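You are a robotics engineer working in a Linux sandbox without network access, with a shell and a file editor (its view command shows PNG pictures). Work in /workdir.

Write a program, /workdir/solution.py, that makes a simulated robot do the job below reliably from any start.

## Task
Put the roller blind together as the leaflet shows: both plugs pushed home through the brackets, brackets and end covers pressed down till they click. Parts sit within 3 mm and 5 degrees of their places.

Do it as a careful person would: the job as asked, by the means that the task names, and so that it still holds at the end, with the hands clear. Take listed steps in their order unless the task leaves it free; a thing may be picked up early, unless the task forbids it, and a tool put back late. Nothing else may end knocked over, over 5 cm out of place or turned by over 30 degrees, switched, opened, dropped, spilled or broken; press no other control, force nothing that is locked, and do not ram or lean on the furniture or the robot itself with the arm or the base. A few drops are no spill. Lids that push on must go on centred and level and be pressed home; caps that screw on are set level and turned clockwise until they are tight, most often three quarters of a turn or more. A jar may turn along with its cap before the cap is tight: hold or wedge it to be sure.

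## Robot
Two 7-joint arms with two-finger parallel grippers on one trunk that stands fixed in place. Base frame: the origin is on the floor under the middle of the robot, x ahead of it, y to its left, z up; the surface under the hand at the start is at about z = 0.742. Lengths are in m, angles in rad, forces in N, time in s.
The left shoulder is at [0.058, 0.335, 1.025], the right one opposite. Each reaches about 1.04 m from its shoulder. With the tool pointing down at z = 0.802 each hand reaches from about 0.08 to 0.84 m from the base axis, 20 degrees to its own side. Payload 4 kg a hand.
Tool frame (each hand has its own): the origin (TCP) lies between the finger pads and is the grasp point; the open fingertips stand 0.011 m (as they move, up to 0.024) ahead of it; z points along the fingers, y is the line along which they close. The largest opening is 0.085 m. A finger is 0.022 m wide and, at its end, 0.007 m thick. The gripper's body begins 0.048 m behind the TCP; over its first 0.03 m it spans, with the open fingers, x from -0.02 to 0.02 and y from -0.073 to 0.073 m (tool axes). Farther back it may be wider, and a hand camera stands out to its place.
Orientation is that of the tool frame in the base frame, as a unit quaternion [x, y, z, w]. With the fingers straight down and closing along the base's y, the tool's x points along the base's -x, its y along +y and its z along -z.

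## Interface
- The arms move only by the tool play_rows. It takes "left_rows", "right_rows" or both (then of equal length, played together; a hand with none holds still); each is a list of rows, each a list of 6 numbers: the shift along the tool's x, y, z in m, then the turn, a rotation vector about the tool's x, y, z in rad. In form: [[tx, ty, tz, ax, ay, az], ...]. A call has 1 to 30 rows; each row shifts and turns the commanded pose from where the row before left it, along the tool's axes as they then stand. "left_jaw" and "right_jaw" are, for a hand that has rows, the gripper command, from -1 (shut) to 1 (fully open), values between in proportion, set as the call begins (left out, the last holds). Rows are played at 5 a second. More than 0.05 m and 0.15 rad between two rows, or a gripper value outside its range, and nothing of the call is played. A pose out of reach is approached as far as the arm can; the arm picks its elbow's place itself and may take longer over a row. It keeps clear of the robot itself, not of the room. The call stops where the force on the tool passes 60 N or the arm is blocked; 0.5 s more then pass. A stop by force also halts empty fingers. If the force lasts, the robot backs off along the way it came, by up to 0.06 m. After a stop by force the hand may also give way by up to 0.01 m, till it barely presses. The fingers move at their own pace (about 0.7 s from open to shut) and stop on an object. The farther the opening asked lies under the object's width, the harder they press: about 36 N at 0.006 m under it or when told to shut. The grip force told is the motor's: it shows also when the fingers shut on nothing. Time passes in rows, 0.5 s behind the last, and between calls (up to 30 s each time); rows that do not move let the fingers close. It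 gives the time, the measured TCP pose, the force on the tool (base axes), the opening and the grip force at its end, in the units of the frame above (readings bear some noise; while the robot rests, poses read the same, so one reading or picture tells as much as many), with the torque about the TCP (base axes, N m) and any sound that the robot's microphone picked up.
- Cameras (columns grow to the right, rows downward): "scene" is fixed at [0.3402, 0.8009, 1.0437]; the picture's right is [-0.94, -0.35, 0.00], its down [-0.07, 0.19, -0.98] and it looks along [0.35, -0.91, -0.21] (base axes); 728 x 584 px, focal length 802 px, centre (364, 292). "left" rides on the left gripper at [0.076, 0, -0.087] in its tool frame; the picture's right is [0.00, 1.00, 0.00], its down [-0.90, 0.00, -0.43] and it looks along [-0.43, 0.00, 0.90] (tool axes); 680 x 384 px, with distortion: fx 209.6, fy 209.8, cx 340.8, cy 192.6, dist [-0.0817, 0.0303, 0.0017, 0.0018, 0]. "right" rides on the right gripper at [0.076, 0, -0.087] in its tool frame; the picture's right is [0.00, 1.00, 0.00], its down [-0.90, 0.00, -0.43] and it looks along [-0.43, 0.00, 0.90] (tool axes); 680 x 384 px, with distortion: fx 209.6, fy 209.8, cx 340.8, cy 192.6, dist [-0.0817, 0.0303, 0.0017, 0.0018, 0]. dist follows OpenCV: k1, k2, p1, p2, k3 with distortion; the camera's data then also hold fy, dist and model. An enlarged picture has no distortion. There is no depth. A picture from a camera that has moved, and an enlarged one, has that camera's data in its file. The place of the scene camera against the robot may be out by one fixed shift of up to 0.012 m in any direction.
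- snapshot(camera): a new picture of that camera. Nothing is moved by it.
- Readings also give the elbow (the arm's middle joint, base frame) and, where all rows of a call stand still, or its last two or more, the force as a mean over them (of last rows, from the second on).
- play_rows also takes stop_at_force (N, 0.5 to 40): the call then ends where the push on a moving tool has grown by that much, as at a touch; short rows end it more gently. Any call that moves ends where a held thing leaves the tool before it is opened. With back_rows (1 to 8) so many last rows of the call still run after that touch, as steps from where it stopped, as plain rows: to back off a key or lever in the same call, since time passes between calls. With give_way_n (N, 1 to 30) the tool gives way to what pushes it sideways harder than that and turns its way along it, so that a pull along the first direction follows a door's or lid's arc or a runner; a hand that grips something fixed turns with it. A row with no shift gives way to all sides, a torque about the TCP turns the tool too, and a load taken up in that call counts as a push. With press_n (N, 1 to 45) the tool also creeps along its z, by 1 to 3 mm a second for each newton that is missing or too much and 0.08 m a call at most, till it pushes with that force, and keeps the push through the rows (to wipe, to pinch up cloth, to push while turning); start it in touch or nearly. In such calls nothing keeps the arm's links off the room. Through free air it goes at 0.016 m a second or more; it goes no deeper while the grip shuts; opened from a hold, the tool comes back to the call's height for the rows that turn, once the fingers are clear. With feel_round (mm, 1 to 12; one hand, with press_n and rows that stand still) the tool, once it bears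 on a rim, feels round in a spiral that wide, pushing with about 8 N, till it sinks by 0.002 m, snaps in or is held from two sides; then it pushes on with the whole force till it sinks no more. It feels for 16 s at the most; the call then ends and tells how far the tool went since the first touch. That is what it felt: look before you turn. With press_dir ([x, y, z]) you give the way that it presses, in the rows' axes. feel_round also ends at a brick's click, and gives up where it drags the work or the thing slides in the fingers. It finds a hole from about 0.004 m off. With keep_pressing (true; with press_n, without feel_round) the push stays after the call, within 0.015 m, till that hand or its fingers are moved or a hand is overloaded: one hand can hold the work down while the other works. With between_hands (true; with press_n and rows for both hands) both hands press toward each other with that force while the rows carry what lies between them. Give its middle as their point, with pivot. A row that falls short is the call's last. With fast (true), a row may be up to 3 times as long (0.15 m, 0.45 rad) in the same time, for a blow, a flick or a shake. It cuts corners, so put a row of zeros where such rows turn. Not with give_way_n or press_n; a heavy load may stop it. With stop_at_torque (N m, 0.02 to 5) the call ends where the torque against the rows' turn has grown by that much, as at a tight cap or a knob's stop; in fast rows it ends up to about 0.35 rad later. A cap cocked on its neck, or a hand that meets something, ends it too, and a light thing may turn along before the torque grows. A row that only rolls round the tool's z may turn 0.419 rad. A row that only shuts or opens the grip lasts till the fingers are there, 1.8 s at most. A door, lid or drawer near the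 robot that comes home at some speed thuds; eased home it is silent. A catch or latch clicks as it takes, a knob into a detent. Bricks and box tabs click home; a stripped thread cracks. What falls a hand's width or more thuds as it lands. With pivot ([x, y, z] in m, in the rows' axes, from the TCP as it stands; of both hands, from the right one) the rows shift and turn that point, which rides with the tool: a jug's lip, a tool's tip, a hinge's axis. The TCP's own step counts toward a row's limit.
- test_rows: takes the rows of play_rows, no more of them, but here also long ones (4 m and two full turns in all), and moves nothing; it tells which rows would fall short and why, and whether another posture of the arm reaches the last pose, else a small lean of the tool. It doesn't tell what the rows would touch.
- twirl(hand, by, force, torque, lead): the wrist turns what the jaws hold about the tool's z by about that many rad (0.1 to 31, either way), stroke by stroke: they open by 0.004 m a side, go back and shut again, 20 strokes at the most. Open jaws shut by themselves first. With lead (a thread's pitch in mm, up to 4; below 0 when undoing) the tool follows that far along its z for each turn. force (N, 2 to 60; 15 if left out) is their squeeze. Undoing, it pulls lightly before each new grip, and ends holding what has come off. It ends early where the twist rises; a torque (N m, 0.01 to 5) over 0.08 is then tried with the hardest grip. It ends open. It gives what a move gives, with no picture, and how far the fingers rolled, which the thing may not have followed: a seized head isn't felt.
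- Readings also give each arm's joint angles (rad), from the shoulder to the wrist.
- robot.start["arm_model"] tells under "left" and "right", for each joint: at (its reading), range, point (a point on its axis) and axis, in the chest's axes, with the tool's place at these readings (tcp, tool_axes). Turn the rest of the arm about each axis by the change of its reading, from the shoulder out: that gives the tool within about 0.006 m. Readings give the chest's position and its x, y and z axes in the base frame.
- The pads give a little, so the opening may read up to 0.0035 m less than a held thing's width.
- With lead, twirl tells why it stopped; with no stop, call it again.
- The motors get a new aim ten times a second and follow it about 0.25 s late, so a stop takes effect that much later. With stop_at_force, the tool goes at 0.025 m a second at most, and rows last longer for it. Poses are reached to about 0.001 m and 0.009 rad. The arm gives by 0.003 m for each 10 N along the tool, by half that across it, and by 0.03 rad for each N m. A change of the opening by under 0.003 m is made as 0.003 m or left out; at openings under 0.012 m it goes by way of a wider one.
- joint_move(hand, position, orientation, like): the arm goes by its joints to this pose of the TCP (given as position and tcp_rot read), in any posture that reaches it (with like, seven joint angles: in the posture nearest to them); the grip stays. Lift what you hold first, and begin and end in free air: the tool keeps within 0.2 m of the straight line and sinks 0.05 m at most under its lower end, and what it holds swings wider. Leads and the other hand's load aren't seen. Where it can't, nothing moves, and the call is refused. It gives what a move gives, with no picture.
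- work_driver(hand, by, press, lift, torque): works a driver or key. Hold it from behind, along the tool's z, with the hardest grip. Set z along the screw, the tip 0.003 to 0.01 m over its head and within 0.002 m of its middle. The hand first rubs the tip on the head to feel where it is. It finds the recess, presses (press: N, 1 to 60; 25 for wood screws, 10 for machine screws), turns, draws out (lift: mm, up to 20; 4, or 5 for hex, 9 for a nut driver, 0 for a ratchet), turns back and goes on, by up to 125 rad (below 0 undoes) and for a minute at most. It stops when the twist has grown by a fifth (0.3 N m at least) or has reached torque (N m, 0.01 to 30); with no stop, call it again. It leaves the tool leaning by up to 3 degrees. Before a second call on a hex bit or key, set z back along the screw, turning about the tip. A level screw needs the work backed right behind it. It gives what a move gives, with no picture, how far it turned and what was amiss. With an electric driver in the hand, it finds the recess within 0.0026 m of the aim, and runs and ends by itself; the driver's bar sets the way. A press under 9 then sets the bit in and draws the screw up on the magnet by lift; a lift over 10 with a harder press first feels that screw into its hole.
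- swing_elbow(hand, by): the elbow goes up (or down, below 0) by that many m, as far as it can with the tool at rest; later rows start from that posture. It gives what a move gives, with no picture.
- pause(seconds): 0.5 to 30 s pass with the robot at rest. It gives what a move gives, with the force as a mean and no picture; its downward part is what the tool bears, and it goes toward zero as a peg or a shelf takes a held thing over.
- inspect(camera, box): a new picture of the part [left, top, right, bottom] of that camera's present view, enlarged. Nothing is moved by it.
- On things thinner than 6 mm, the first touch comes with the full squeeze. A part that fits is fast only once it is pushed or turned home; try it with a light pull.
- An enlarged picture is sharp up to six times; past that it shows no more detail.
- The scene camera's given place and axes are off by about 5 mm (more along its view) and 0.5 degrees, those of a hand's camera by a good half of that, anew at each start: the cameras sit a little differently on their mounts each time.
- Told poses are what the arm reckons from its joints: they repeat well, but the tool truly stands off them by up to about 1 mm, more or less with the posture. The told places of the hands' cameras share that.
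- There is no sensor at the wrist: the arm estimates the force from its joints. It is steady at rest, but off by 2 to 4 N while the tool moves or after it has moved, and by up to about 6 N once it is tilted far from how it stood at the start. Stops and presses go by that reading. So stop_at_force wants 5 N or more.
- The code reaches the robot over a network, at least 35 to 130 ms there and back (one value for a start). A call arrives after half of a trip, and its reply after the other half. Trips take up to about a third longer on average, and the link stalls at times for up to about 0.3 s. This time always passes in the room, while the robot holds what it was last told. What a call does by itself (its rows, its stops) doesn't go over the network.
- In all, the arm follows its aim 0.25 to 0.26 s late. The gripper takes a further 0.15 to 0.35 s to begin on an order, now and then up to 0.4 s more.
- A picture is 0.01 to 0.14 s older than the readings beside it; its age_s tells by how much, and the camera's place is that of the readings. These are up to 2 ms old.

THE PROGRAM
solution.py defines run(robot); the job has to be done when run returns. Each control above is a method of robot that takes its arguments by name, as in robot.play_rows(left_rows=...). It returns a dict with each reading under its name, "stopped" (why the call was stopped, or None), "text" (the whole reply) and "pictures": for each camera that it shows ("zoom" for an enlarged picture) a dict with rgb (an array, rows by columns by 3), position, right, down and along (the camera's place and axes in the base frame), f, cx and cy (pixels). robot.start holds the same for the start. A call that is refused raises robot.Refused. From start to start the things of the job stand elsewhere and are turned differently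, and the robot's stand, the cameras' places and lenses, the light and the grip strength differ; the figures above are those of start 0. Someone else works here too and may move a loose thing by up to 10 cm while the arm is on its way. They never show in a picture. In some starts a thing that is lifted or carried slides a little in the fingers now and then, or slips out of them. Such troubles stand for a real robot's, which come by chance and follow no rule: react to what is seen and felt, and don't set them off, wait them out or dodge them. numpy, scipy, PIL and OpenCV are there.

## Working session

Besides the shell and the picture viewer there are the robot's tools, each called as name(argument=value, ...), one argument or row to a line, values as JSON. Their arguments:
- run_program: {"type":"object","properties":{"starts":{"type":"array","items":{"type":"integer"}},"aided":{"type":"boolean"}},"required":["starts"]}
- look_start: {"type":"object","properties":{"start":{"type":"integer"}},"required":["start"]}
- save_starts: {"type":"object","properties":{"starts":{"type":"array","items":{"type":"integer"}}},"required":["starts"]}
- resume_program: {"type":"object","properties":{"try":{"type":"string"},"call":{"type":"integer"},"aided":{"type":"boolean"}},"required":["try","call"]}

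Start 0 reads:
time: 0.0
left_position: [0.4742, 0.2657, 1.0124]
left_tcp_rot: [0.0, 1.0, 0.001, 0.001]
left_contact_force: [0.0, 0.0, 0.0]
left_wrist_torque: [0.0, 0.0, 0.0]
left_finger_gap: 0.0853
left_grip_force: 0.1
left_joint angles: [-0.302, 0.363, -0.635, 1.6, 0.225, 1.25, 2.77]
left_elbow: [0.198, 0.38, 1.4191]
right_position: [0.5288, -0.1249, 0.9993]
right_tcp_rot: [0.0, 1.0, 0.0, 0.0]
right_contact_force: [0.0, 0.0, 0.0]
right_wrist_torque: [0.0, 0.0, 0.0]
right_finger_gap: 0.0853
right_grip_force: 0.0
right_joint angles: [0.075, 0.59, -0.599, 1.299, 0.328, 1.349, 2.477]
right_elbow: [0.291, -0.319, 1.3761]
chest position: [-0.0001, -0.0001, 1.0249]
chest axes: [[1.0, 0.0, 0.0], [0.0, 1.0, 0.0], [0.0, 0.0, 1.0]]
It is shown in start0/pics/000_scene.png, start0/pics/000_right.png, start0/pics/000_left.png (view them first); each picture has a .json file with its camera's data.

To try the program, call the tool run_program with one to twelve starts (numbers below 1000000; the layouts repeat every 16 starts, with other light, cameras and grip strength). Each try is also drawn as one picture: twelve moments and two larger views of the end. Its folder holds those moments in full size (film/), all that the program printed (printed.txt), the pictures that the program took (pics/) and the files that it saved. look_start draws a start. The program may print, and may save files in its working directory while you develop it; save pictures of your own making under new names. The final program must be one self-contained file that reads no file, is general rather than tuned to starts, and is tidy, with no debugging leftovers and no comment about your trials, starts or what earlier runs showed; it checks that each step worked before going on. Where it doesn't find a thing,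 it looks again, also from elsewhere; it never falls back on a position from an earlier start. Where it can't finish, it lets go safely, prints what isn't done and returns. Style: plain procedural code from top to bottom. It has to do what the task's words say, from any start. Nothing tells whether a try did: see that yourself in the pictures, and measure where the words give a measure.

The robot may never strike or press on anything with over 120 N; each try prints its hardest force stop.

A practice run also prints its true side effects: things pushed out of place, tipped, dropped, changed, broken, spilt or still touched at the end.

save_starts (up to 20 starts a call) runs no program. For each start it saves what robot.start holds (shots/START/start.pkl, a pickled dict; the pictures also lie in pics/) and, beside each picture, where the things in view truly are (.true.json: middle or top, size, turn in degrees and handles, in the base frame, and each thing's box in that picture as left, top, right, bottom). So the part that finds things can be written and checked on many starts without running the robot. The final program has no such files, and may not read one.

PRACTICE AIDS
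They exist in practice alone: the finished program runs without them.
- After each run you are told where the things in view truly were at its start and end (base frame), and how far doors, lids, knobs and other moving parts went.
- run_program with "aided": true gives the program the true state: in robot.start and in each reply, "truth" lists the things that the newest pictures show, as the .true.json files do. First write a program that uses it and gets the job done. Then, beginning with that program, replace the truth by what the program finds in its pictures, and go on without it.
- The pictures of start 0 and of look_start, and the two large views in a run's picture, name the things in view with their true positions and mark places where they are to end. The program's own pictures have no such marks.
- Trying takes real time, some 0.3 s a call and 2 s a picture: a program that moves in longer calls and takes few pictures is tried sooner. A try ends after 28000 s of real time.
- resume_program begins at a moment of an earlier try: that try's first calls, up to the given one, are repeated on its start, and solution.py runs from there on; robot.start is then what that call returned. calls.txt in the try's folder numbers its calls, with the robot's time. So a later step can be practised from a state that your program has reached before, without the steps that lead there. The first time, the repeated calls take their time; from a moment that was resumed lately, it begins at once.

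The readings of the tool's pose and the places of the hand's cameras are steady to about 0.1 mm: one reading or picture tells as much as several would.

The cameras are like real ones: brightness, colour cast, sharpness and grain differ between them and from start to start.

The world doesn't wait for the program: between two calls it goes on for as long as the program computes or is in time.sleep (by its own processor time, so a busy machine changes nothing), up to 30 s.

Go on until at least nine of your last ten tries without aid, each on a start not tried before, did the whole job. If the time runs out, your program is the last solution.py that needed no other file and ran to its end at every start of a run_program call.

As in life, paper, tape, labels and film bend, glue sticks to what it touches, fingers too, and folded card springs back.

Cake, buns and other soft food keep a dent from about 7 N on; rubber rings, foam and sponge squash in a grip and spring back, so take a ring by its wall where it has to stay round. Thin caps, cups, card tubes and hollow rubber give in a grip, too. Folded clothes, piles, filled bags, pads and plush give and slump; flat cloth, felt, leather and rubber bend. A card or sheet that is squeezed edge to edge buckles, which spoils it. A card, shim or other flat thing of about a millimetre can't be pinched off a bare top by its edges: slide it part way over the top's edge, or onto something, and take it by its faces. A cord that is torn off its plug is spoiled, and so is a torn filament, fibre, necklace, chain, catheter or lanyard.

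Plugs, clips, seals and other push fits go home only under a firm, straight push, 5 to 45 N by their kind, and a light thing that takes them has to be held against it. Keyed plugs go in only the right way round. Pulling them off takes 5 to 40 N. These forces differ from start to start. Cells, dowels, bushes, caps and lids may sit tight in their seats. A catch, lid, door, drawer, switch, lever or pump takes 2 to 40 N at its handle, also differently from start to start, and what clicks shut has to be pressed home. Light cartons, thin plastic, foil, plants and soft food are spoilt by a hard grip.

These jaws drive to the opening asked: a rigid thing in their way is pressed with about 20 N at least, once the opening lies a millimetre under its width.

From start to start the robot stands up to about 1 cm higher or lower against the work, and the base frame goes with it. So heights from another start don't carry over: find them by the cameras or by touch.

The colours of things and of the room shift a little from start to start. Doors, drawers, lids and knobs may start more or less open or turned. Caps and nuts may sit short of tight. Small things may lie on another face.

```bash
cd /workdir; ls -laR . | head -50; cat start0/pics/*.json
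```

```text
.:
total 16
drwxr-xr-x  4 agent agent 4096 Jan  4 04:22 .
drwxr-xr-x 22 root  root  4096 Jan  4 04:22 ..
drwxr-xr-x  2 agent agent 4096 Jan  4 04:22 pics
drwxr-xr-x  3 agent agent 4096 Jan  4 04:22 start0

./pics:
total 8
drwxr-xr-x 2 agent agent 4096 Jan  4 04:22 .
drwxr-xr-x 4 agent agent 4096 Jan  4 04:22 ..

./start0:
total 12
drwxr-xr-x 3 agent agent 4096 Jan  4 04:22 .
drwxr-xr-x 4 agent agent 4096 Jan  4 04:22 ..
drwxr-xr-x 2 agent agent 4096 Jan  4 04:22 pics

./start0/pics:
total 1308
drwxr-xr-x 2 agent agent   4096 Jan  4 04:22 .
drwxr-xr-x 3 agent agent   4096 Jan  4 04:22 ..
-rw-r--r-- 1 agent agent    272 Jan  1  1970 000_left.json
-rw-r--r-- 1 agent agent 335758 Jan  1  1970 000_left.png
-rw-r--r-- 1 agent agent    276 Jan  1  1970 000_right.json
-rw-r--r-- 1 agent agent 336897 Jan  1  1970 000_right.png
-rw-r--r-- 1 agent agent    198 Jan  1  1970 000_scene.json
-rw-r--r-- 1 agent agent 640971 Jan  1  1970 000_scene.png
{"position": [0.399, 0.2655, 1.0991], "right": [0.0004, 1.0, 0.0003], "down": [0.9019, -0.0005, 0.4319], "along": [0.4319, 0.0002, -0.9019], "f": 209.6, "cx": 340.8, "cy": 192.6, "fy": 209.8, "dist": [-0.0817, 0.0303, 0.0017, 0.0018, 0], "model": "radial", "age_s": 0.021}{"position": [0.4523, -0.1253, 1.0863], "right": [-0.0002, 1.0, -0.0009], "down": [0.9028, 0.0005, 0.4302], "along": [0.4302, -0.0007, -0.9028], "f": 209.6, "cx": 340.8, "cy": 192.6, "fy": 209.8, "dist": [-0.0817, 0.0303, 0.0017, 0.0018, 0], "model": "radial", "age_s": 0.032}{"position": [0.3402, 0.8009, 1.0437], "right": [-0.9352, -0.3541, 0.0], "down": [-0.0738, 0.1949, -0.978], "along": [0.3463, -0.9147, -0.2084], "f": 802.3, "cx": 364.0, "cy": 292.0, "age_s": 0.093}
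```

View /workdir/start0/pics/000_scene.png

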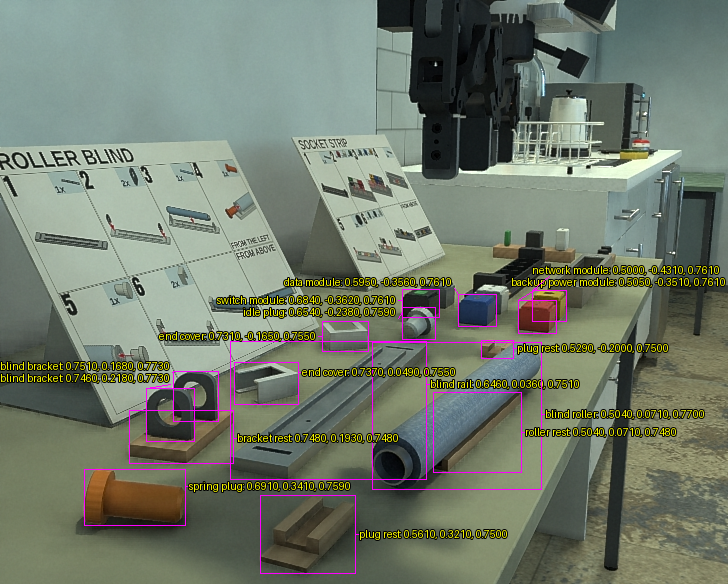

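View /workdir/start0/pics/000_right.png

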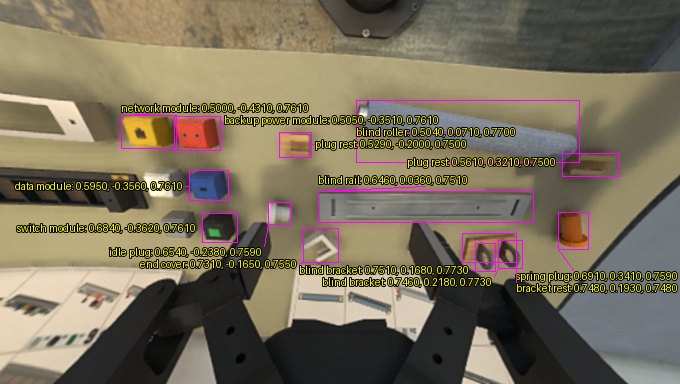

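View /workdir/start0/pics/000_left.png

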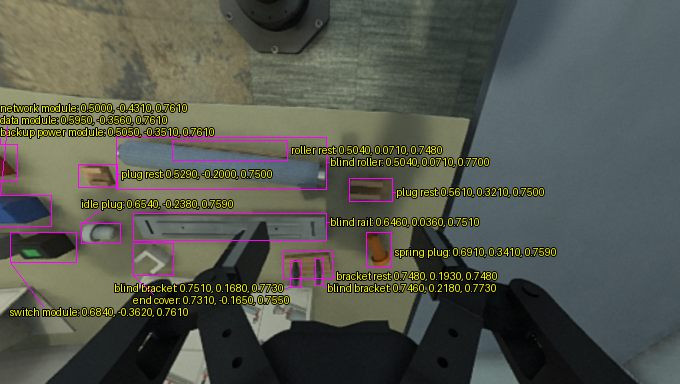

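save_starts(
  starts=[0,1,2,3,4,5,6,7,8,9,10,11,12,13,14,15],
)

```text
shots/0: start.pkl, pics/000_scene.true.json, pics/000_right.true.json, pics/000_left.true.json
shots/1: start.pkl, pics/000_scene.true.json, pics/000_right.true.json, pics/000_left.true.json
shots/2: start.pkl, pics/000_scene.true.json, pics/000_right.true.json, pics/000_left.true.json
shots/3: start.pkl, pics/000_scene.true.json, pics/000_right.true.json, pics/000_left.true.json
shots/4: start.pkl, pics/000_scene.true.json, pics/000_right.true.json, pics/000_left.true.json
shots/5: start.pkl, pics/000_scene.true.json, pics/000_right.true.json, pics/000_left.true.json
shots/6: start.pkl, pics/000_scene.true.json, pics/000_right.true.json, pics/000_left.true.json
shots/7: start.pkl, pics/000_scene.true.json, pics/000_right.true.json, pics/000_left.true.json
shots/8: start.pkl, pics/000_scene.true.json, pics/000_right.true.json, pics/000_left.true.json
shots/9: start.pkl, pics/000_scene.true.json, pics/000_right.true.json, pics/000_left.true.json
shots/10: start.pkl, pics/000_scene.true.json, pics/000_right.true.json, pics/000_left.true.json
shots/11: start.pkl, pics/000_scene.true.json, pics/000_right.true.json, pics/000_left.true.json
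shots/12: start.pkl, pics/000_scene.true.json, pics/000_right.true.json, pics/000_left.true.json
shots/13: start.pkl, pics/000_scene.true.json, pics/000_right.true.json, pics/000_left.true.json
shots/14: start.pkl, pics/000_scene.true.json, pics/000_right.true.json, pics/000_left.true.json
shots/15: start.pkl, pics/000_scene.true.json, pics/000_right.true.json, pics/000_left.true.json
```

```bash
cd /workdir; nproc; free -g; python3 -c "import numpy, scipy, cv2, PIL, sys; print(sys.version, numpy.__version__, scipy.__version__, cv2.__version__, PIL.__version__)"; pip list 2>/dev/null | head -50
```

```text
2
               total        used        free      shared  buff/cache   available
Mem:               3           0           3           0           0           3
Swap:              0           0           0
3.13.15 (main, Aug  5 2026, 12:25:43) [GCC 15.3.0] 2.3.5 1.16.1 4.12.0 12.3.0
```

```bash
cd /workdir; ls -la shots/0 shots/0/pics; python3 - <<'E'
import pickle, json
d=pickle.load(open('shots/0/start.pkl','rb'))
def show(d,ind=0):
    for k,v in d.items():
        if isinstance(v,dict):
            print(' '*ind+str(k)); show(v,ind+2)
        elif hasattr(v,'shape'): print(' '*ind+str(k), v.shape, v.dtype, v if v.size<20 else '')
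        else: print(' '*ind+str(k), repr(v)[:1500])
show(d)
for c in ['scene','right','left']:
    print(c)
    t=json.load(open(f'shots/0/pics/000_{c}.true.json'))
    if isinstance(t,list):
        for x in t: print(x)
    else: print(t)
E
```

```text
shots/0:
total 2796
drwxr-xr-x  3 agent agent    4096 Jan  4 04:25 .
drwxr-xr-x 18 agent agent    4096 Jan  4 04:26 ..
drwxr-xr-x  2 agent agent    4096 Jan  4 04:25 pics
-rw-r--r--  1 agent agent 2847086 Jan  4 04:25 start.pkl

shots/0/pics:
total 1280
drwxr-xr-x 2 agent agent   4096 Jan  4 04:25 .
drwxr-xr-x 3 agent agent   4096 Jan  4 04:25 ..
-rw-r--r-- 1 agent agent    272 Jan  1  1970 000_left.json
-rw-r--r-- 1 agent agent 321556 Jan  1  1970 000_left.png
-rw-r--r-- 1 agent agent   2761 Jan  1  1970 000_left.true.json
-rw-r--r-- 1 agent agent    276 Jan  1  1970 000_right.json
-rw-r--r-- 1 agent agent 322297 Jan  1  1970 000_right.png
-rw-r--r-- 1 agent agent   2736 Jan  1  1970 000_right.true.json
-rw-r--r-- 1 agent agent    198 Jan  1  1970 000_scene.json
-rw-r--r-- 1 agent agent 630757 Jan  1  1970 000_scene.png
-rw-r--r-- 1 agent agent   2793 Jan  1  1970 000_scene.true.json
stopped None
text 'time: 0.0\nleft_position: [0.4742, 0.2657, 1.0124]\nleft_tcp_rot: [0.0, 1.0, 0.001, 0.001]\nleft_contact_force: [0.0, 0.0, 0.0]\nleft_wrist_torque: [0.0, 0.0, 0.0]\nleft_finger_gap: 0.0853\nleft_grip_force: 0.1\nleft_joint angles: [-0.302, 0.363, -0.635, 1.6, 0.225, 1.25, 2.77]\nleft_elbow: [0.198, 0.38, 1.4191]\nright_position: [0.5288, -0.1249, 0.9993]\nright_tcp_rot: [0.0, 1.0, 0.0, 0.0]\nright_contact_force: [0.0, 0.0, 0.0]\nright_wrist_torque: [0.0, 0.0, 0.0]\nright_finger_gap: 0.0853\nright_grip_force: 0.0\nright_joint angles: [0.075, 0.59, -0.599, 1.299, 0.328, 1.349, 2.477]\nright_elbow: [0.291, -0.319, 1.3761]\nchest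 position: [-0.0001, -0.0001, 1.0249]\nchest axes: [[1.0, 0.0, 0.0], [0.0, 1.0, 0.0], [0.0, 0.0, 1.0]]'
time 0.0
left_position [0.4742, 0.2657, 1.0124]
left_tcp_rot [0.0, 1.0, 0.001, 0.001]
left_contact_force [0.0, 0.0, 0.0]
left_wrist_torque [0.0, 0.0, 0.0]
left_finger_gap 0.0853
left_grip_force 0.1
left_joint angles [-0.302, 0.363, -0.635, 1.6, 0.225, 1.25, 2.77]
left_elbow [0.198, 0.38, 1.4191]
right_position [0.5288, -0.1249, 0.9993]
right_tcp_rot [0.0, 1.0, 0.0, 0.0]
right_contact_force [0.0, 0.0, 0.0]
right_wrist_torque [0.0, 0.0, 0.0]
right_finger_gap 0.0853
right_grip_force 0.0
right_joint angles [0.075, 0.59, -0.599, 1.299, 0.328, 1.349, 2.477]
right_elbow [0.291, -0.319, 1.3761]
chest position [-0.0001, -0.0001, 1.0249]
chest axes [[1.0, 0.0, 0.0], [0.0, 1.0, 0.0], [0.0, 0.0, 1.0]]
pictures
  scene
    position (3,) float64 [0.3402 0.8009 1.0437]
    right (3,) float64 [-0.9352 -0.3541  0.    ]
    down (3,) float64 [-0.0738  0.1949 -0.978 ]
    along (3,) float64 [ 0.3463 -0.9147 -0.2084]
    f 802.3
    cx 364.0
    cy 292.0
    age_s 0.093
    rgb (584, 728, 3) uint8 
  right
    position (3,) float64 [ 0.4523 -0.1253  1.0863]
    right (3,) float64 [-2.e-04  1.e+00 -9.e-04]
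    down (3,) float64 [9.028e-01 5.000e-04 4.302e-01]
    along (3,) float64 [ 4.302e-01 -7.000e-04 -9.028e-01]
    f 209.6
    cx 340.8
    cy 192.6
    fy 209.8
    dist (5,) float64 [-0.0817  0.0303  0.0017  0.0018  0.    ]
    model 'radial'
    age_s 0.032
    rgb (384, 680, 3) uint8 
  left
    position (3,) float64 [0.399  0.2655 1.0991]
    right (3,) float64 [4.e-04 1.e+00 3.e-04]
    down (3,) float64 [ 9.019e-01 -5.000e-04  4.319e-01]
    along (3,) float64 [ 4.319e-01  2.000e-04 -9.019e-01]
    f 209.6
    cx 340.8
    cy 192.6
    fy 209.8
    dist (5,) float64 [-0.0817  0.0303  0.0017  0.0018  0.    ]
    model 'radial'
    age_s 0.021
    rgb (384, 680, 3) uint8 
arm_model
  left
    at [-0.30281, 0.3639, -0.63478, 1.60012, 0.22585, 1.25018, 2.77019]
    range [[-3.05433, 3.05433], [-2.19911, 2.19911], [-3.05433, 3.05433], [0.03491, 2.53073], [-3.05433, 3.05433], [-2.04204, 2.04204], [-3.05433, 3.05433]]
    point [[0.06, 0.33, -0.1284], [0.0584, 0.3351, 0.0], [0.128, 0.3635, 0.1966], [0.1976, 0.3799, 0.3946], [0.3802, 0.3021, 0.3305], [0.4738, 0.2654, 0.2972], [0.4741, 0.2654, 0.1298]]
    axis [[0.0, 0.0, -1.0], [-0.2981, 0.9545, 0.0], [0.3397, 0.1061, 0.9345], [0.2889, 0.9338, -0.2111], [0.8847, -0.3447, -0.3139], [0.3636, 0.9316, 0.0016], [0.0019, 0.001, -1.0]]
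    slides [False, False, False, False, False, False, False]
    tcp [0.4743, 0.2656, -0.0123]
    tool_axes [[-1.0, 0.0006, -0.0019], [0.0006, 1.0, 0.001], [0.0019, 0.001, -1.0]]
  right
    at [0.07453, 0.59062, -0.59882, 1.29922, 0.32777, 1.34879, 2.47662]
    range [[-3.05433, 3.05433], [-2.19911, 2.19911], [-3.05433, 3.05433], [0.03491, 2.53073], [-3.05433, 3.05433], [-2.04204, 2.04204], [-3.05433, 3.05433]]
    point [[0.06, -0.33, -0.1284], [0.0604, -0.3354, 0.0], [0.1777, -0.333, 0.1747], [0.2912, -0.3193, 0.3515], [0.4478, -0.1888, 0.3076], [0.529, -0.1249, 0.2842], [0.5289, -0.1248, 0.1168]]
    axis [[0.0, 0.0, 1.0], [-0.0744, 0.9972, 0.0], [-0.5553, -0.0414, -0.8306], [-0.5283, 0.7889, 0.3139], [-0.7677, -0.6018, 0.2204], [-0.617, 0.787, -0.0001], [0.0002, 0.0003, 1.0]]
    slides [False, False, False, False, False, False, False]
    tcp [0.5289, -0.1249, -0.0253]
    tool_axes [[-1.0, 0.0001, 0.0002], [0.0001, 1.0, -0.0003], [-0.0002, -0.0003, -1.0]]
scene
{'time_s': 0.0, 'things': [{'name': 'blind rail', 'centre': [0.646, 0.036, 0.751], 'size': [0.4, 0.056, 0.018], 'yaw': -90.0, 'tilt': 0, 'foot_top_z': [0.742, 0.76], 'box': [230, 341, 426, 479]}, {'name': 'blind roller', 'centre': [0.504, 0.071, 0.77], 'size': [0.342, 0.044, 0.044], 'yaw': -98.0, 'tilt': 0, 'foot_top_z': [0.748, 0.792], 'box': [372, 342, 541, 489]}, {'name': 'spring plug', 'centre': [0.691, 0.341, 0.759], 'size': [0.067, 0.039, 0.039], 'yaw': -157.0, 'tilt': 13, 'foot_top_z': [0.732, 0.786], 'box': [84, 469, 185, 525]}, {'name': 'idle plug', 'centre': [0.654, -0.238, 0.759], 'size': [0.04, 0.039, 0.039], 'yaw': -104.0, 'tilt': 18, 'foot_top_z': [0.732, 0.786], 'box': [402, 307, 435, 339]}, {'name': 'blind bracket', 'centre': [0.746, 0.218, 0.773], 'size': [0.006, 0.044, 0.054], 'yaw': -84.0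, 'tilt': 0, 'foot_top_z': [0.746, 0.8], 'box': [146, 388, 194, 441]}, {'name': 'blind bracket', 'centre': [0.751, 0.168, 0.773], 'size': [0.006, 0.044, 0.054], 'yaw': -84.0, 'tilt': 0, 'foot_top_z': [0.746, 0.8], 'box': [173, 371, 218, 421]}, {'name': 'end cover', 'centre': [0.737, 0.049, 0.755], 'size': [0.025, 0.051, 0.051], 'yaw': 159.0, 'tilt': 90, 'foot_top_z': [0.742, 0.767], 'box': [234, 362, 298, 404]}, {'name': 'end cover', 'centre': [0.731, -0.165, 0.755], 'size': [0.025, 0.051, 0.051], 'yaw': 45.0, 'tilt': 90, 'foot_top_z': [0.742, 0.767], 'box': [322, 321, 368, 351]}, {'name': 'plug rest', 'centre': [0.529, -0.2, 0.75], 'size': [0.049, 0.036, 0.016], 'yaw': -93.0, 'tilt': 0, 'foot_top_z': [0.742, 0.758], 'box': [481, 340, 513, 358]}, {'name': 'plug rest', 'centre': [0.561, 0.321, 0.75], 'size': [0.076, 0.036, 0.016], 'yaw': 87.0, 'tilt': 0, 'foot_top_z': [0.742, 0.758], 'box': [260, 495, 355, 573]}, {'name': 'roller rest', 'centre': [0.504, 0.071, 0.748], 'size': [0.2, 0.04, 0.011], 'yaw': -98.0, 'tilt': 0, 'foot_top_z': [0.742, 0.753], 'box': [433, 392, 521, 472]}, {'name': 'backup power module', 'centre': [0.505, -0.351, 0.761], 'size': [0.044, 0.044, 0.037], 'yaw': -93.0, 'tilt': 0, 'foot_top_z': [0.742, 0.779], 'box': [518, 300, 556, 333]}, {'name': 'data module', 'centre': [0.595, -0.356, 0.761], 'size': [0.044, 0.044, 0.037], 'yaw': -93.0, 'tilt': 0, 'foot_top_z': [0.742, 0.779], 'box': [458, 294, 496, 326]}, {'name': 'switch module', 'centre': [0.684, -0.362, 0.761], 'size': [0.044, 0.044, 0.037], 'yaw': -93.0, 'tilt': 0, 'foot_top_z': [0.742, 0.779], 'box': [402, 289, 439, 317]}, {'name': 'bracket rest', 'centre': [0.748, 0.193, 0.748], 'size': [0.1, 0.056, 0.012], 'yaw': -84.0, 'tilt': 0, 'foot_top_z': [0.742, 0.754], 'box': [129, 410, 233, 463]}, {'name':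 'network module', 'centre': [0.5, -0.431, 0.761], 'size': [0.044, 0.044, 0.037], 'yaw': -93.0, 'tilt': 0, 'foot_top_z': [0.742, 0.779], 'box': [532, 290, 566, 321]}]}
right
{'time_s': 0.0, 'things': [{'name': 'blind rail', 'centre': [0.646, 0.036, 0.751], 'size': [0.4, 0.056, 0.018], 'yaw': -90.0, 'tilt': 0, 'foot_top_z': [0.742, 0.76], 'box': [318, 191, 533, 222]}, {'name': 'blind roller', 'centre': [0.504, 0.071, 0.77], 'size': [0.342, 0.044, 0.044], 'yaw': -98.0, 'tilt': 0, 'foot_top_z': [0.748, 0.792], 'box': [356, 100, 579, 162]}, {'name': 'spring plug', 'centre': [0.691, 0.341, 0.759], 'size': [0.067, 0.039, 0.039], 'yaw': -157.0, 'tilt': 13, 'foot_top_z': [0.732, 0.786], 'box': [558, 212, 588, 249]}, {'name': 'idle plug', 'centre': [0.654, -0.238, 0.759], 'size': [0.04, 0.039, 0.039], 'yaw': -104.0, 'tilt': 18, 'foot_top_z': [0.732, 0.786], 'box': [268, 202, 291, 224]}, {'name': 'blind bracket', 'centre': [0.746, 0.218, 0.773], 'size': [0.006, 0.044, 0.054], 'yaw': -84.0, 'tilt': 0, 'foot_top_z': [0.746, 0.8], 'box': [498, 240, 522, 268]}, {'name': 'blind bracket', 'centre': [0.751, 0.168, 0.773], 'size': [0.006, 0.044, 0.054], 'yaw': -84.0, 'tilt': 0, 'foot_top_z': [0.746, 0.8], 'box': [475, 243, 495, 271]}, {'name': 'end cover', 'centre': [0.737, 0.049, 0.755], 'size': [0.025, 0.051, 0.051], 'yaw': 159.0, 'tilt': 90, 'foot_top_z': [0.742, 0.767]}, {'name': 'end cover', 'centre': [0.731, -0.165, 0.755], 'size': [0.025, 0.051, 0.051], 'yaw': 45.0, 'tilt': 90, 'foot_top_z': [0.742, 0.767], 'box': [303, 228, 338, 262]}, {'name': 'plug rest', 'centre': [0.529, -0.2, 0.75], 'size': [0.049, 0.036, 0.016], 'yaw': -93.0, 'tilt': 0, 'foot_top_z': [0.742, 0.758], 'box': [279, 132, 311, 157]}, {'name': 'plug rest', 'centre': [0.561, 0.321, 0.75], 'size': [0.076, 0.036, 0.016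], 'yaw': 87.0, 'tilt': 0, 'foot_top_z': [0.742, 0.758], 'box': [562, 153, 619, 176]}, {'name': 'roller rest', 'centre': [0.504, 0.071, 0.748], 'size': [0.2, 0.04, 0.011], 'yaw': -98.0, 'tilt': 0, 'foot_top_z': [0.742, 0.753]}, {'name': 'backup power module', 'centre': [0.505, -0.351, 0.761], 'size': [0.044, 0.044, 0.037], 'yaw': -93.0, 'tilt': 0, 'foot_top_z': [0.742, 0.779], 'box': [174, 116, 220, 150]}, {'name': 'data module', 'centre': [0.595, -0.356, 0.761], 'size': [0.044, 0.044, 0.037], 'yaw': -93.0, 'tilt': 0, 'foot_top_z': [0.742, 0.779], 'box': [189, 170, 228, 200]}, {'name': 'switch module', 'centre': [0.684, -0.362, 0.761], 'size': [0.044, 0.044, 0.037], 'yaw': -93.0, 'tilt': 0, 'foot_top_z': [0.742, 0.779], 'box': [202, 213, 237, 242]}, {'name': 'bracket rest', 'centre': [0.748, 0.193, 0.748], 'size': [0.1, 0.056, 0.012], 'yaw': -84.0, 'tilt': 0, 'foot_top_z': [0.742, 0.754], 'box': [462, 233, 516, 262]}, {'name': 'network module', 'centre': [0.5, -0.431, 0.761], 'size': [0.044, 0.044, 0.037], 'yaw': -93.0, 'tilt': 0, 'foot_top_z': [0.742, 0.779], 'box': [121, 115, 176, 148]}]}
left
{'time_s': 0.0, 'things': [{'name': 'blind rail', 'centre': [0.646, 0.036, 0.751], 'size': [0.4, 0.056, 0.018], 'yaw': -90.0, 'tilt': 0, 'foot_top_z': [0.742, 0.76], 'box': [133, 213, 326, 240]}, {'name': 'blind roller', 'centre': [0.504, 0.071, 0.77], 'size': [0.342, 0.044, 0.044], 'yaw': -98.0, 'tilt': 0, 'foot_top_z': [0.748, 0.792], 'box': [116, 137, 326, 189]}, {'name': 'spring plug', 'centre': [0.691, 0.341, 0.759], 'size': [0.067, 0.039, 0.039], 'yaw': -157.0, 'tilt': 13, 'foot_top_z': [0.732, 0.786], 'box': [366, 232, 391, 267]}, {'name': 'idle plug', 'centre': [0.654, -0.238, 0.759], 'size': [0.04, 0.039, 0.039], 'yaw': -104.0, 'tilt': 18, 'foot_top_z': [0.732, 0.786], 'box':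 [81, 223, 120, 243]}, {'name': 'blind bracket', 'centre': [0.746, 0.218, 0.773], 'size': [0.006, 0.044, 0.054], 'yaw': -84.0, 'tilt': 0, 'foot_top_z': [0.746, 0.8], 'box': [315, 258, 323, 285]}, {'name': 'blind bracket', 'centre': [0.751, 0.168, 0.773], 'size': [0.006, 0.044, 0.054], 'yaw': -84.0, 'tilt': 0, 'foot_top_z': [0.746, 0.8], 'box': [290, 261, 301, 287]}, {'name': 'end cover', 'centre': [0.737, 0.049, 0.755], 'size': [0.025, 0.051, 0.051], 'yaw': 159.0, 'tilt': 90, 'foot_top_z': [0.742, 0.767]}, {'name': 'end cover', 'centre': [0.731, -0.165, 0.755], 'size': [0.025, 0.051, 0.051], 'yaw': 45.0, 'tilt': 90, 'foot_top_z': [0.742, 0.767], 'box': [133, 243, 173, 275]}, {'name': 'plug rest', 'centre': [0.529, -0.2, 0.75], 'size': [0.049, 0.036, 0.016], 'yaw': -93.0, 'tilt': 0, 'foot_top_z': [0.742, 0.758], 'box': [78, 164, 117, 187]}, {'name': 'plug rest', 'centre': [0.561, 0.321, 0.75], 'size': [0.076, 0.036, 0.016], 'yaw': 87.0, 'tilt': 0, 'foot_top_z': [0.742, 0.758], 'box': [349, 178, 392, 201]}, {'name': 'roller rest', 'centre': [0.504, 0.071, 0.748], 'size': [0.2, 0.04, 0.011], 'yaw': -98.0, 'tilt': 0, 'foot_top_z': [0.742, 0.753], 'box': [172, 140, 287, 160]}, {'name': 'backup power module', 'centre': [0.505, -0.351, 0.761], 'size': [0.044, 0.044, 0.037], 'yaw': -93.0, 'tilt': 0, 'foot_top_z': [0.742, 0.779], 'box': [-114, 144, 17, 181]}, {'name': 'data module', 'centre': [0.595, -0.356, 0.761], 'size': [0.044, 0.044, 0.037], 'yaw': -93.0, 'tilt': 0, 'foot_top_z': [0.742, 0.779], 'box': [-37, 195, 51, 226]}, {'name': 'switch module', 'centre': [0.684, -0.362, 0.761], 'size': [0.044, 0.044, 0.037], 'yaw': -93.0, 'tilt': 0, 'foot_top_z': [0.742, 0.779], 'box': [10, 232, 76, 262]}, {'name': 'bracket rest', 'centre': [0.748, 0.193, 0.748], 'size': [0.1, 0.056, 0.012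], 'yaw': -84.0, 'tilt': 0, 'foot_top_z': [0.742, 0.754], 'box': [283, 251, 332, 278]}, {'name': 'network module', 'centre': [0.5, -0.431, 0.761], 'size': [0.044, 0.044, 0.037], 'yaw': -93.0, 'tilt': 0, 'foot_top_z': [0.742, 0.779], 'box': [-264, 132, -81, 177]}]}
```

```bash
cd /workdir; python3 - <<'E'
import json
for s in range(16):
    seen={}
    for c in ['scene','right','left']:
        t=json.load(open(f'shots/{s}/pics/000_{c}.true.json'))
        for x in t['things']:
            seen[(x['name'],tuple(x['centre']))]=x
    print('start',s)
    for k,x in sorted(seen.items()):
        if 'module' in k[0]: continue
        print('   %-14s'%k[0], x['centre'], x['size'], x['yaw'], x['tilt'])
E
```

```text
start 0
   blind bracket  [0.746, 0.218, 0.773] [0.006, 0.044, 0.054] -84.0 0
   blind bracket  [0.751, 0.168, 0.773] [0.006, 0.044, 0.054] -84.0 0
   blind rail     [0.646, 0.036, 0.751] [0.4, 0.056, 0.018] -90.0 0
   blind roller   [0.504, 0.071, 0.77] [0.342, 0.044, 0.044] -98.0 0
   bracket rest   [0.748, 0.193, 0.748] [0.1, 0.056, 0.012] -84.0 0
   end cover      [0.731, -0.165, 0.755] [0.025, 0.051, 0.051] 45.0 90
   end cover      [0.737, 0.049, 0.755] [0.025, 0.051, 0.051] 159.0 90
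   idle plug      [0.654, -0.238, 0.759] [0.04, 0.039, 0.039] -104.0 18
   plug rest      [0.529, -0.2, 0.75] [0.049, 0.036, 0.016] -93.0 0
   plug rest      [0.561, 0.321, 0.75] [0.076, 0.036, 0.016] 87.0 0
   roller rest    [0.504, 0.071, 0.748] [0.2, 0.04, 0.011] -98.0 0
   spring plug    [0.691, 0.341, 0.759] [0.067, 0.039, 0.039] -157.0 13
start 1
   blind bracket  [0.637, 0.182, 0.779] [0.006, 0.044, 0.054] -91.0 0
   blind bracket  [0.638, 0.232, 0.779] [0.006, 0.044, 0.054] -91.0 0
   blind rail     [0.539, 0.136, 0.757] [0.4, 0.056, 0.018] -96.0 0
   blind roller   [0.384, 0.105, 0.776] [0.342, 0.044, 0.044] -100.0 0
   bracket rest   [0.638, 0.207, 0.754] [0.1, 0.056, 0.012] -91.0 0
   end cover      [0.567, -0.196, 0.76] [0.025, 0.051, 0.051] -149.0 90
   end cover      [0.637, 0.014, 0.76] [0.025, 0.051, 0.051] 104.0 90
   idle plug      [0.496, -0.106, 0.765] [0.04, 0.039, 0.039] 17.0 27
   plug rest      [0.428, -0.137, 0.756] [0.049, 0.036, 0.016] 84.0 180
   plug rest      [0.48, 0.372, 0.756] [0.076, 0.036, 0.016] 84.0 0
   spring plug    [0.563, 0.407, 0.765] [0.067, 0.039, 0.039] -131.0 7
start 2
   blind bracket  [0.603, 0.279, 0.77] [0.006, 0.044, 0.054] -59.0 0
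   blind bracket  [0.628, 0.236, 0.77] [0.006, 0.044, 0.054] -59.0 0
   blind rail     [0.518, 0.053, 0.748] [0.4, 0.056, 0.018] -91.0 0
   blind roller   [0.401, 0.05, 0.767] [0.342, 0.044, 0.044] -92.0 0
   bracket rest   [0.616, 0.257, 0.745] [0.1, 0.056, 0.012] -59.0 0
   end cover      [0.651, 0.099, 0.751] [0.025, 0.051, 0.051] 77.0 90
   end cover      [0.663, -0.14, 0.751] [0.025, 0.051, 0.051] -163.0 90
   idle plug      [0.605, -0.236, 0.756] [0.04, 0.039, 0.039] 90.0 15
   plug rest      [0.401, 0.315, 0.747] [0.076, 0.036, 0.016] 66.0 0
   plug rest      [0.463, -0.19, 0.747] [0.049, 0.036, 0.016] -89.0 0
   roller rest    [0.401, 0.05, 0.744] [0.2, 0.04, 0.011] -92.0 0
   spring plug    [0.367, 0.382, 0.756] [0.067, 0.039, 0.039] 72.0 89
start 3
   blind bracket  [0.721, 0.286, 0.779] [0.006, 0.044, 0.054] -73.0 0
   blind bracket  [0.735, 0.238, 0.779] [0.006, 0.044, 0.054] -73.0 0
   blind rail     [0.604, 0.25, 0.757] [0.4, 0.056, 0.018] 91.0 0
   blind roller   [0.522, 0.115, 0.776] [0.342, 0.044, 0.044] -92.0 0
   bracket rest   [0.728, 0.262, 0.754] [0.1, 0.056, 0.012] -73.0 0
   end cover      [0.597, -0.024, 0.761] [0.025, 0.051, 0.051] -174.0 90
   end cover      [0.704, -0.088, 0.761] [0.025, 0.051, 0.051] -55.0 90
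   idle plug      [0.528, -0.197, 0.765] [0.04, 0.039, 0.039] -40.0 15
   plug rest      [0.504, -0.121, 0.756] [0.049, 0.036, 0.016] -91.0 0
   plug rest      [0.516, 0.436, 0.756] [0.076, 0.036, 0.016] 67.0 0
   roller rest    [0.522, 0.115, 0.754] [0.2, 0.04, 0.011] -92.0 0
   spring plug    [0.424, 0.424, 0.765] [0.067, 0.039, 0.039] -36.0 141
start 4
   blind bracket  [0.64, 0.172, 0.765] [0.006, 0.044, 0.054] -89.0 0
   blind bracket  [0.641, 0.122, 0.765] [0.006, 0.044, 0.054] -89.0 0
   blind rail     [0.528, 0.101, 0.743] [0.4, 0.056, 0.018] -90.0 0
   blind roller   [0.326, 0.065, 0.756] [0.342, 0.044, 0.044] -85.0 0
   bracket rest   [0.64, 0.147, 0.74] [0.1, 0.056, 0.012] -89.0 0
   end cover      [0.621, -0.193, 0.746] [0.025, 0.051, 0.051] 54.0 90
   end cover      [0.639, 0.028, 0.746] [0.025, 0.051, 0.051] 154.0 90
   idle plug      [0.403, -0.097, 0.751] [0.04, 0.039, 0.039] -8.0 15
   plug rest      [0.399, 0.356, 0.741] [0.076, 0.036, 0.016] 93.0 0
   plug rest      [0.425, -0.165, 0.741] [0.049, 0.036, 0.016] -87.0 0
   roller blind leaflet [0.811, 0.117, 0.866] [0.42, 0.193, 0.265] -89.0 0
   roller rest    [0.392, 0.101, 0.739] [0.2, 0.04, 0.011] -87.0 0
   spring plug    [0.538, 0.362, 0.75] [0.067, 0.039, 0.039] 152.0 7
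start 5
   blind bracket  [0.69, 0.167, 0.774] [0.006, 0.044, 0.054] -119.0 0
   blind bracket  [0.714, 0.211, 0.774] [0.006, 0.044, 0.054] -119.0 0
   blind rail     [0.547, 0.1, 0.752] [0.4, 0.056, 0.018] -103.0 0
   blind roller   [0.416, 0.09, 0.771] [0.342, 0.044, 0.044] -104.0 0
   bracket rest   [0.702, 0.189, 0.749] [0.1, 0.056, 0.012] -119.0 0
   end cover      [0.648, 0.001, 0.755] [0.025, 0.051, 0.051] 114.0 90
   end cover      [0.69, 0.072, 0.768] [0.025, 0.051, 0.051] -103.0 0
   idle plug      [0.638, -0.155, 0.76] [0.04, 0.039, 0.039] -55.0 15
   plug rest      [0.43, -0.145, 0.751] [0.049, 0.036, 0.016] -95.0 0
   plug rest      [0.472, 0.375, 0.751] [0.076, 0.036, 0.016] 85.0 0
   roller rest    [0.416, 0.09, 0.748] [0.2, 0.04, 0.011] -104.0 0
   spring plug    [0.537, 0.363, 0.76] [0.067, 0.039, 0.039] -75.0 7
start 6
   blind bracket  [0.752, 0.071, 0.765] [0.006, 0.044, 0.054] -98.0 0
   blind bracket  [0.759, 0.121, 0.765] [0.006, 0.044, 0.054] -98.0 0
   blind rail     [0.602, 0.032, 0.743] [0.4, 0.056, 0.018] -100.0 0
   blind roller   [0.467, 0.023, 0.762] [0.342, 0.044, 0.044] -97.0 0
   bracket rest   [0.755, 0.096, 0.741] [0.1, 0.056, 0.012] -98.0 0
   end cover      [0.722, -0.076, 0.747] [0.025, 0.051, 0.051] -24.0 90
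   end cover      [0.733, -0.165, 0.747] [0.025, 0.051, 0.051] 112.0 90
   idle plug      [0.673, -0.241, 0.752] [0.04, 0.039, 0.039] 24.0 18
   plug rest      [0.483, -0.239, 0.759] [0.049, 0.036, 0.016] -97.0 90
   plug rest      [0.542, 0.272, 0.742] [0.076, 0.036, 0.016] 83.0 180
   roller rest    [0.467, 0.023, 0.74] [0.2, 0.04, 0.011] -97.0 0
   spring plug    [0.47, 0.345, 0.751] [0.067, 0.039, 0.039] -124.0 19
start 7
   blind bracket  [0.708, 0.096, 0.776] [0.006, 0.044, 0.054] -116.0 0
   blind bracket  [0.73, 0.141, 0.776] [0.006, 0.044, 0.054] -116.0 0
   blind rail     [0.57, 0.103, 0.754] [0.4, 0.056, 0.018] -95.0 0
   blind roller   [0.436, 0.114, 0.773] [0.342, 0.044, 0.044] -96.0 0
   bracket rest   [0.719, 0.119, 0.751] [0.1, 0.056, 0.012] -116.0 0
   end cover      [0.575, -0.175, 0.757] [0.025, 0.051, 0.051] 176.0 90
   end cover      [0.727, -0.049, 0.757] [0.025, 0.051, 0.051] -125.0 90
   idle plug      [0.356, -0.021, 0.762] [0.04, 0.039, 0.039] 83.0 15
   plug rest      [0.448, -0.155, 0.753] [0.049, 0.036, 0.016] -95.0 0
   plug rest      [0.449, 0.381, 0.753] [0.076, 0.036, 0.016] 110.0 0
   roller rest    [0.436, 0.114, 0.75] [0.2, 0.04, 0.011] -96.0 0
   spring plug    [0.554, 0.362, 0.762] [0.067, 0.039, 0.039] -135.0 96
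start 8
   blind bracket  [0.544, 0.261, 0.774] [0.006, 0.044, 0.054] -108.0 0
   blind bracket  [0.559, 0.309, 0.774] [0.006, 0.044, 0.054] -108.0 0
   blind rail     [0.447, 0.206, 0.752] [0.4, 0.056, 0.018] -93.0 0
   blind roller   [0.329, 0.171, 0.771] [0.342, 0.044, 0.044] -80.0 0
   bracket rest   [0.552, 0.285, 0.749] [0.1, 0.056, 0.012] -108.0 0
   end cover      [0.452, -0.126, 0.756] [0.025, 0.051, 0.051] 53.0 90
   end cover      [0.56, 0.171, 0.756] [0.025, 0.051, 0.051] -109.0 90
   idle plug      [0.554, -0.051, 0.76] [0.04, 0.039, 0.039] 8.0 15
   plug rest      [0.336, 0.452, 0.751] [0.076, 0.036, 0.016] 92.0 0
   plug rest      [0.358, -0.069, 0.751] [0.049, 0.036, 0.016] -88.0 0
   roller rest    [0.329, 0.171, 0.749] [0.2, 0.04, 0.011] -80.0 0
   spring plug    [0.434, 0.511, 0.76] [0.067, 0.039, 0.039] -25.0 7
start 9
   blind bracket  [0.682, 0.086, 0.768] [0.006, 0.044, 0.054] -115.0 0
   blind bracket  [0.703, 0.132, 0.768] [0.006, 0.044, 0.054] -115.0 0
   blind rail     [0.53, 0.008, 0.746] [0.4, 0.056, 0.018] -102.0 0
   blind roller   [0.404, 0.052, 0.765] [0.342, 0.044, 0.044] -105.0 0
   bracket rest   [0.693, 0.109, 0.744] [0.1, 0.056, 0.012] -115.0 0
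   end cover      [0.546, -0.287, 0.75] [0.025, 0.051, 0.051] 47.0 90
   end cover      [0.632, -0.084, 0.75] [0.025, 0.051, 0.051] 168.0 90
   idle plug      [0.353, -0.157, 0.754] [0.04, 0.039, 0.039] -28.0 15
   plug rest      [0.437, -0.237, 0.745] [0.049, 0.036, 0.016] -97.0 180
   plug rest      [0.498, 0.281, 0.745] [0.076, 0.036, 0.016] 83.0 0
   spring plug    [0.596, 0.278, 0.754] [0.067, 0.039, 0.039] -134.0 7
start 10
   blind bracket  [0.588, 0.367, 0.769] [0.006, 0.044, 0.054] -101.0 0
   blind bracket  [0.598, 0.416, 0.769] [0.006, 0.044, 0.054] -101.0 0
   blind rail     [0.481, 0.262, 0.747] [0.4, 0.056, 0.018] -86.0 0
   blind roller   [0.351, 0.238, 0.766] [0.342, 0.044, 0.044] -86.0 0
   end cover      [0.595, 0.097, 0.75] [0.025, 0.051, 0.051] 25.0 90
   end cover      [0.63, 0.256, 0.75] [0.025, 0.051, 0.051] 35.0 90
   idle plug      [0.481, -0.004, 0.755] [0.04, 0.039, 0.039] 97.0 17
   plug rest      [0.391, 0.474, 0.746] [0.076, 0.036, 0.016] 93.0 0
   plug rest      [0.424, -0.045, 0.746] [0.049, 0.036, 0.016] -86.0 0
   roller rest    [0.351, 0.238, 0.743] [0.2, 0.04, 0.011] -86.0 0
   spring plug    [0.307, 0.487, 0.755] [0.067, 0.039, 0.039] 119.0 165
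start 11
   blind bracket  [0.591, 0.228, 0.779] [0.006, 0.044, 0.054] -80.0 0
   blind bracket  [0.6, 0.179, 0.779] [0.006, 0.044, 0.054] -80.0 0
   blind rail     [0.411, 0.088, 0.757] [0.4, 0.056, 0.018] -93.0 0
   blind roller   [0.309, 0.116, 0.776] [0.342, 0.044, 0.044] -92.0 0
   bracket rest   [0.596, 0.203, 0.754] [0.1, 0.056, 0.012] -80.0 0
   end cover      [0.505, -0.003, 0.761] [0.025, 0.051, 0.051] 171.0 90
   end cover      [0.538, -0.133, 0.761] [0.025, 0.051, 0.051] 154.0 90
   idle plug      [0.269, -0.122, 0.765] [0.04, 0.039, 0.039] 83.0 18
   plug rest      [0.347, -0.175, 0.756] [0.049, 0.036, 0.016] -91.0 0
   plug rest      [0.356, 0.347, 0.756] [0.076, 0.036, 0.016] 89.0 180
   roller blind leaflet [0.761, -0.048, 0.881] [0.42, 0.193, 0.265] -89.0 0
   roller rest    [0.309, 0.116, 0.754] [0.2, 0.04, 0.011] -92.0 0
   spring plug    [0.279, 0.424, 0.765] [0.067, 0.039, 0.039] -78.0 22
start 12
   blind bracket  [0.722, 0.179, 0.768] [0.006, 0.044, 0.054] -125.0 0
   blind bracket  [0.751, 0.22, 0.768] [0.006, 0.044, 0.054] -125.0 0
   blind rail     [0.63, 0.087, 0.746] [0.4, 0.056, 0.018] 92.0 0
   blind roller   [0.516, 0.092, 0.765] [0.342, 0.044, 0.044] -96.0 0
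   end cover      [0.732, 0.045, 0.749] [0.025, 0.051, 0.051] -72.0 90
   end cover      [0.793, -0.143, 0.749] [0.025, 0.051, 0.051] 142.0 90
   idle plug      [0.477, -0.213, 0.754] [0.04, 0.039, 0.039] 42.0 18
   plug rest      [0.545, 0.329, 0.745] [0.076, 0.036, 0.016] 91.0 0
   plug rest      [0.556, -0.193, 0.745] [0.049, 0.036, 0.016] -89.0 0
   roller rest    [0.516, 0.092, 0.742] [0.2, 0.04, 0.011] -96.0 0
   spring plug    [0.468, 0.355, 0.754] [0.067, 0.039, 0.039] 27.0 7
start 13
   blind bracket  [0.715, 0.1, 0.771] [0.006, 0.044, 0.054] -100.0 0
   blind bracket  [0.724, 0.149, 0.771] [0.006, 0.044, 0.054] -100.0 0
   blind rail     [0.628, 0.11, 0.749] [0.4, 0.056, 0.018] -94.0 0
   blind roller   [0.517, 0.069, 0.768] [0.342, 0.044, 0.044] -99.0 0
   end cover      [0.623, -0.163, 0.752] [0.025, 0.051, 0.051] 89.0 90
   end cover      [0.71, -0.187, 0.752] [0.025, 0.051, 0.051] 18.0 90
   idle plug      [0.44, -0.201, 0.757] [0.04, 0.039, 0.039] -61.0 23
   plug rest      [0.527, -0.187, 0.748] [0.049, 0.036, 0.016] -93.0 0
   plug rest      [0.553, 0.334, 0.748] [0.076, 0.036, 0.016] 87.0 0
   roller rest    [0.517, 0.069, 0.745] [0.2, 0.04, 0.011] -99.0 0
   spring plug    [0.653, 0.379, 0.757] [0.067, 0.039, 0.039] 172.0 24
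start 14
   blind bracket  [0.684, 0.278, 0.767] [0.006, 0.044, 0.054] -84.0 0
   blind bracket  [0.69, 0.229, 0.767] [0.006, 0.044, 0.054] -84.0 0
   blind rail     [0.595, 0.145, 0.745] [0.4, 0.056, 0.018] 88.0 0
   blind roller   [0.484, 0.181, 0.764] [0.342, 0.044, 0.044] -79.0 0
   bracket rest   [0.687, 0.253, 0.743] [0.1, 0.056, 0.012] -84.0 0
   end cover      [0.687, 0.07, 0.749] [0.025, 0.051, 0.051] -140.0 90
   end cover      [0.724, -0.031, 0.749] [0.025, 0.051, 0.051] 57.0 90
   idle plug      [0.419, -0.176, 0.754] [0.04, 0.039, 0.039] 66.0 15
   plug rest      [0.457, 0.423, 0.744] [0.076, 0.036, 0.016] 98.0 0
   plug rest      [0.5, -0.116, 0.744] [0.049, 0.036, 0.016] -92.0 0
   roller rest    [0.484, 0.181, 0.742] [0.2, 0.04, 0.011] -79.0 0
   spring plug    [0.413, 0.519, 0.753] [0.067, 0.039, 0.039] -119.0 109
start 15
   blind bracket  [0.684, 0.293, 0.761] [0.006, 0.044, 0.054] -57.0 0
   blind bracket  [0.711, 0.251, 0.761] [0.006, 0.044, 0.054] -57.0 0
   blind rail     [0.561, 0.209, 0.739] [0.4, 0.056, 0.018] -88.0 0
   blind roller   [0.443, 0.171, 0.758] [0.342, 0.044, 0.044] -83.0 0
   end cover      [0.665, 0.085, 0.743] [0.025, 0.051, 0.051] -63.0 90
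   end cover      [0.748, 0.043, 0.743] [0.025, 0.051, 0.051] 115.0 90
   idle plug      [0.654, -0.068, 0.747] [0.04, 0.039, 0.039] 77.0 20
   plug rest      [0.479, 0.459, 0.738] [0.076, 0.036, 0.016] 93.0 0
   plug rest      [0.51, -0.062, 0.738] [0.049, 0.036, 0.016] -87.0 180
   roller rest    [0.443, 0.171, 0.736] [0.2, 0.04, 0.011] -83.0 0
   spring plug    [0.692, 0.471, 0.747] [0.067, 0.039, 0.039] -19.0 7
```

```bash
cd /workdir; mkdir -p dev; python3 - <<'E'
import cv2, numpy as np
for k in range(4):
    ims=[cv2.imread(f'shots/{s}/pics/000_scene.png') for s in range(4*k,4*k+4)]
    cv2.imwrite(f'dev/m{k}.png', np.vstack([np.hstack(ims[:2]),np.hstack(ims[2:])]))
E
```

```text
(no output)
```

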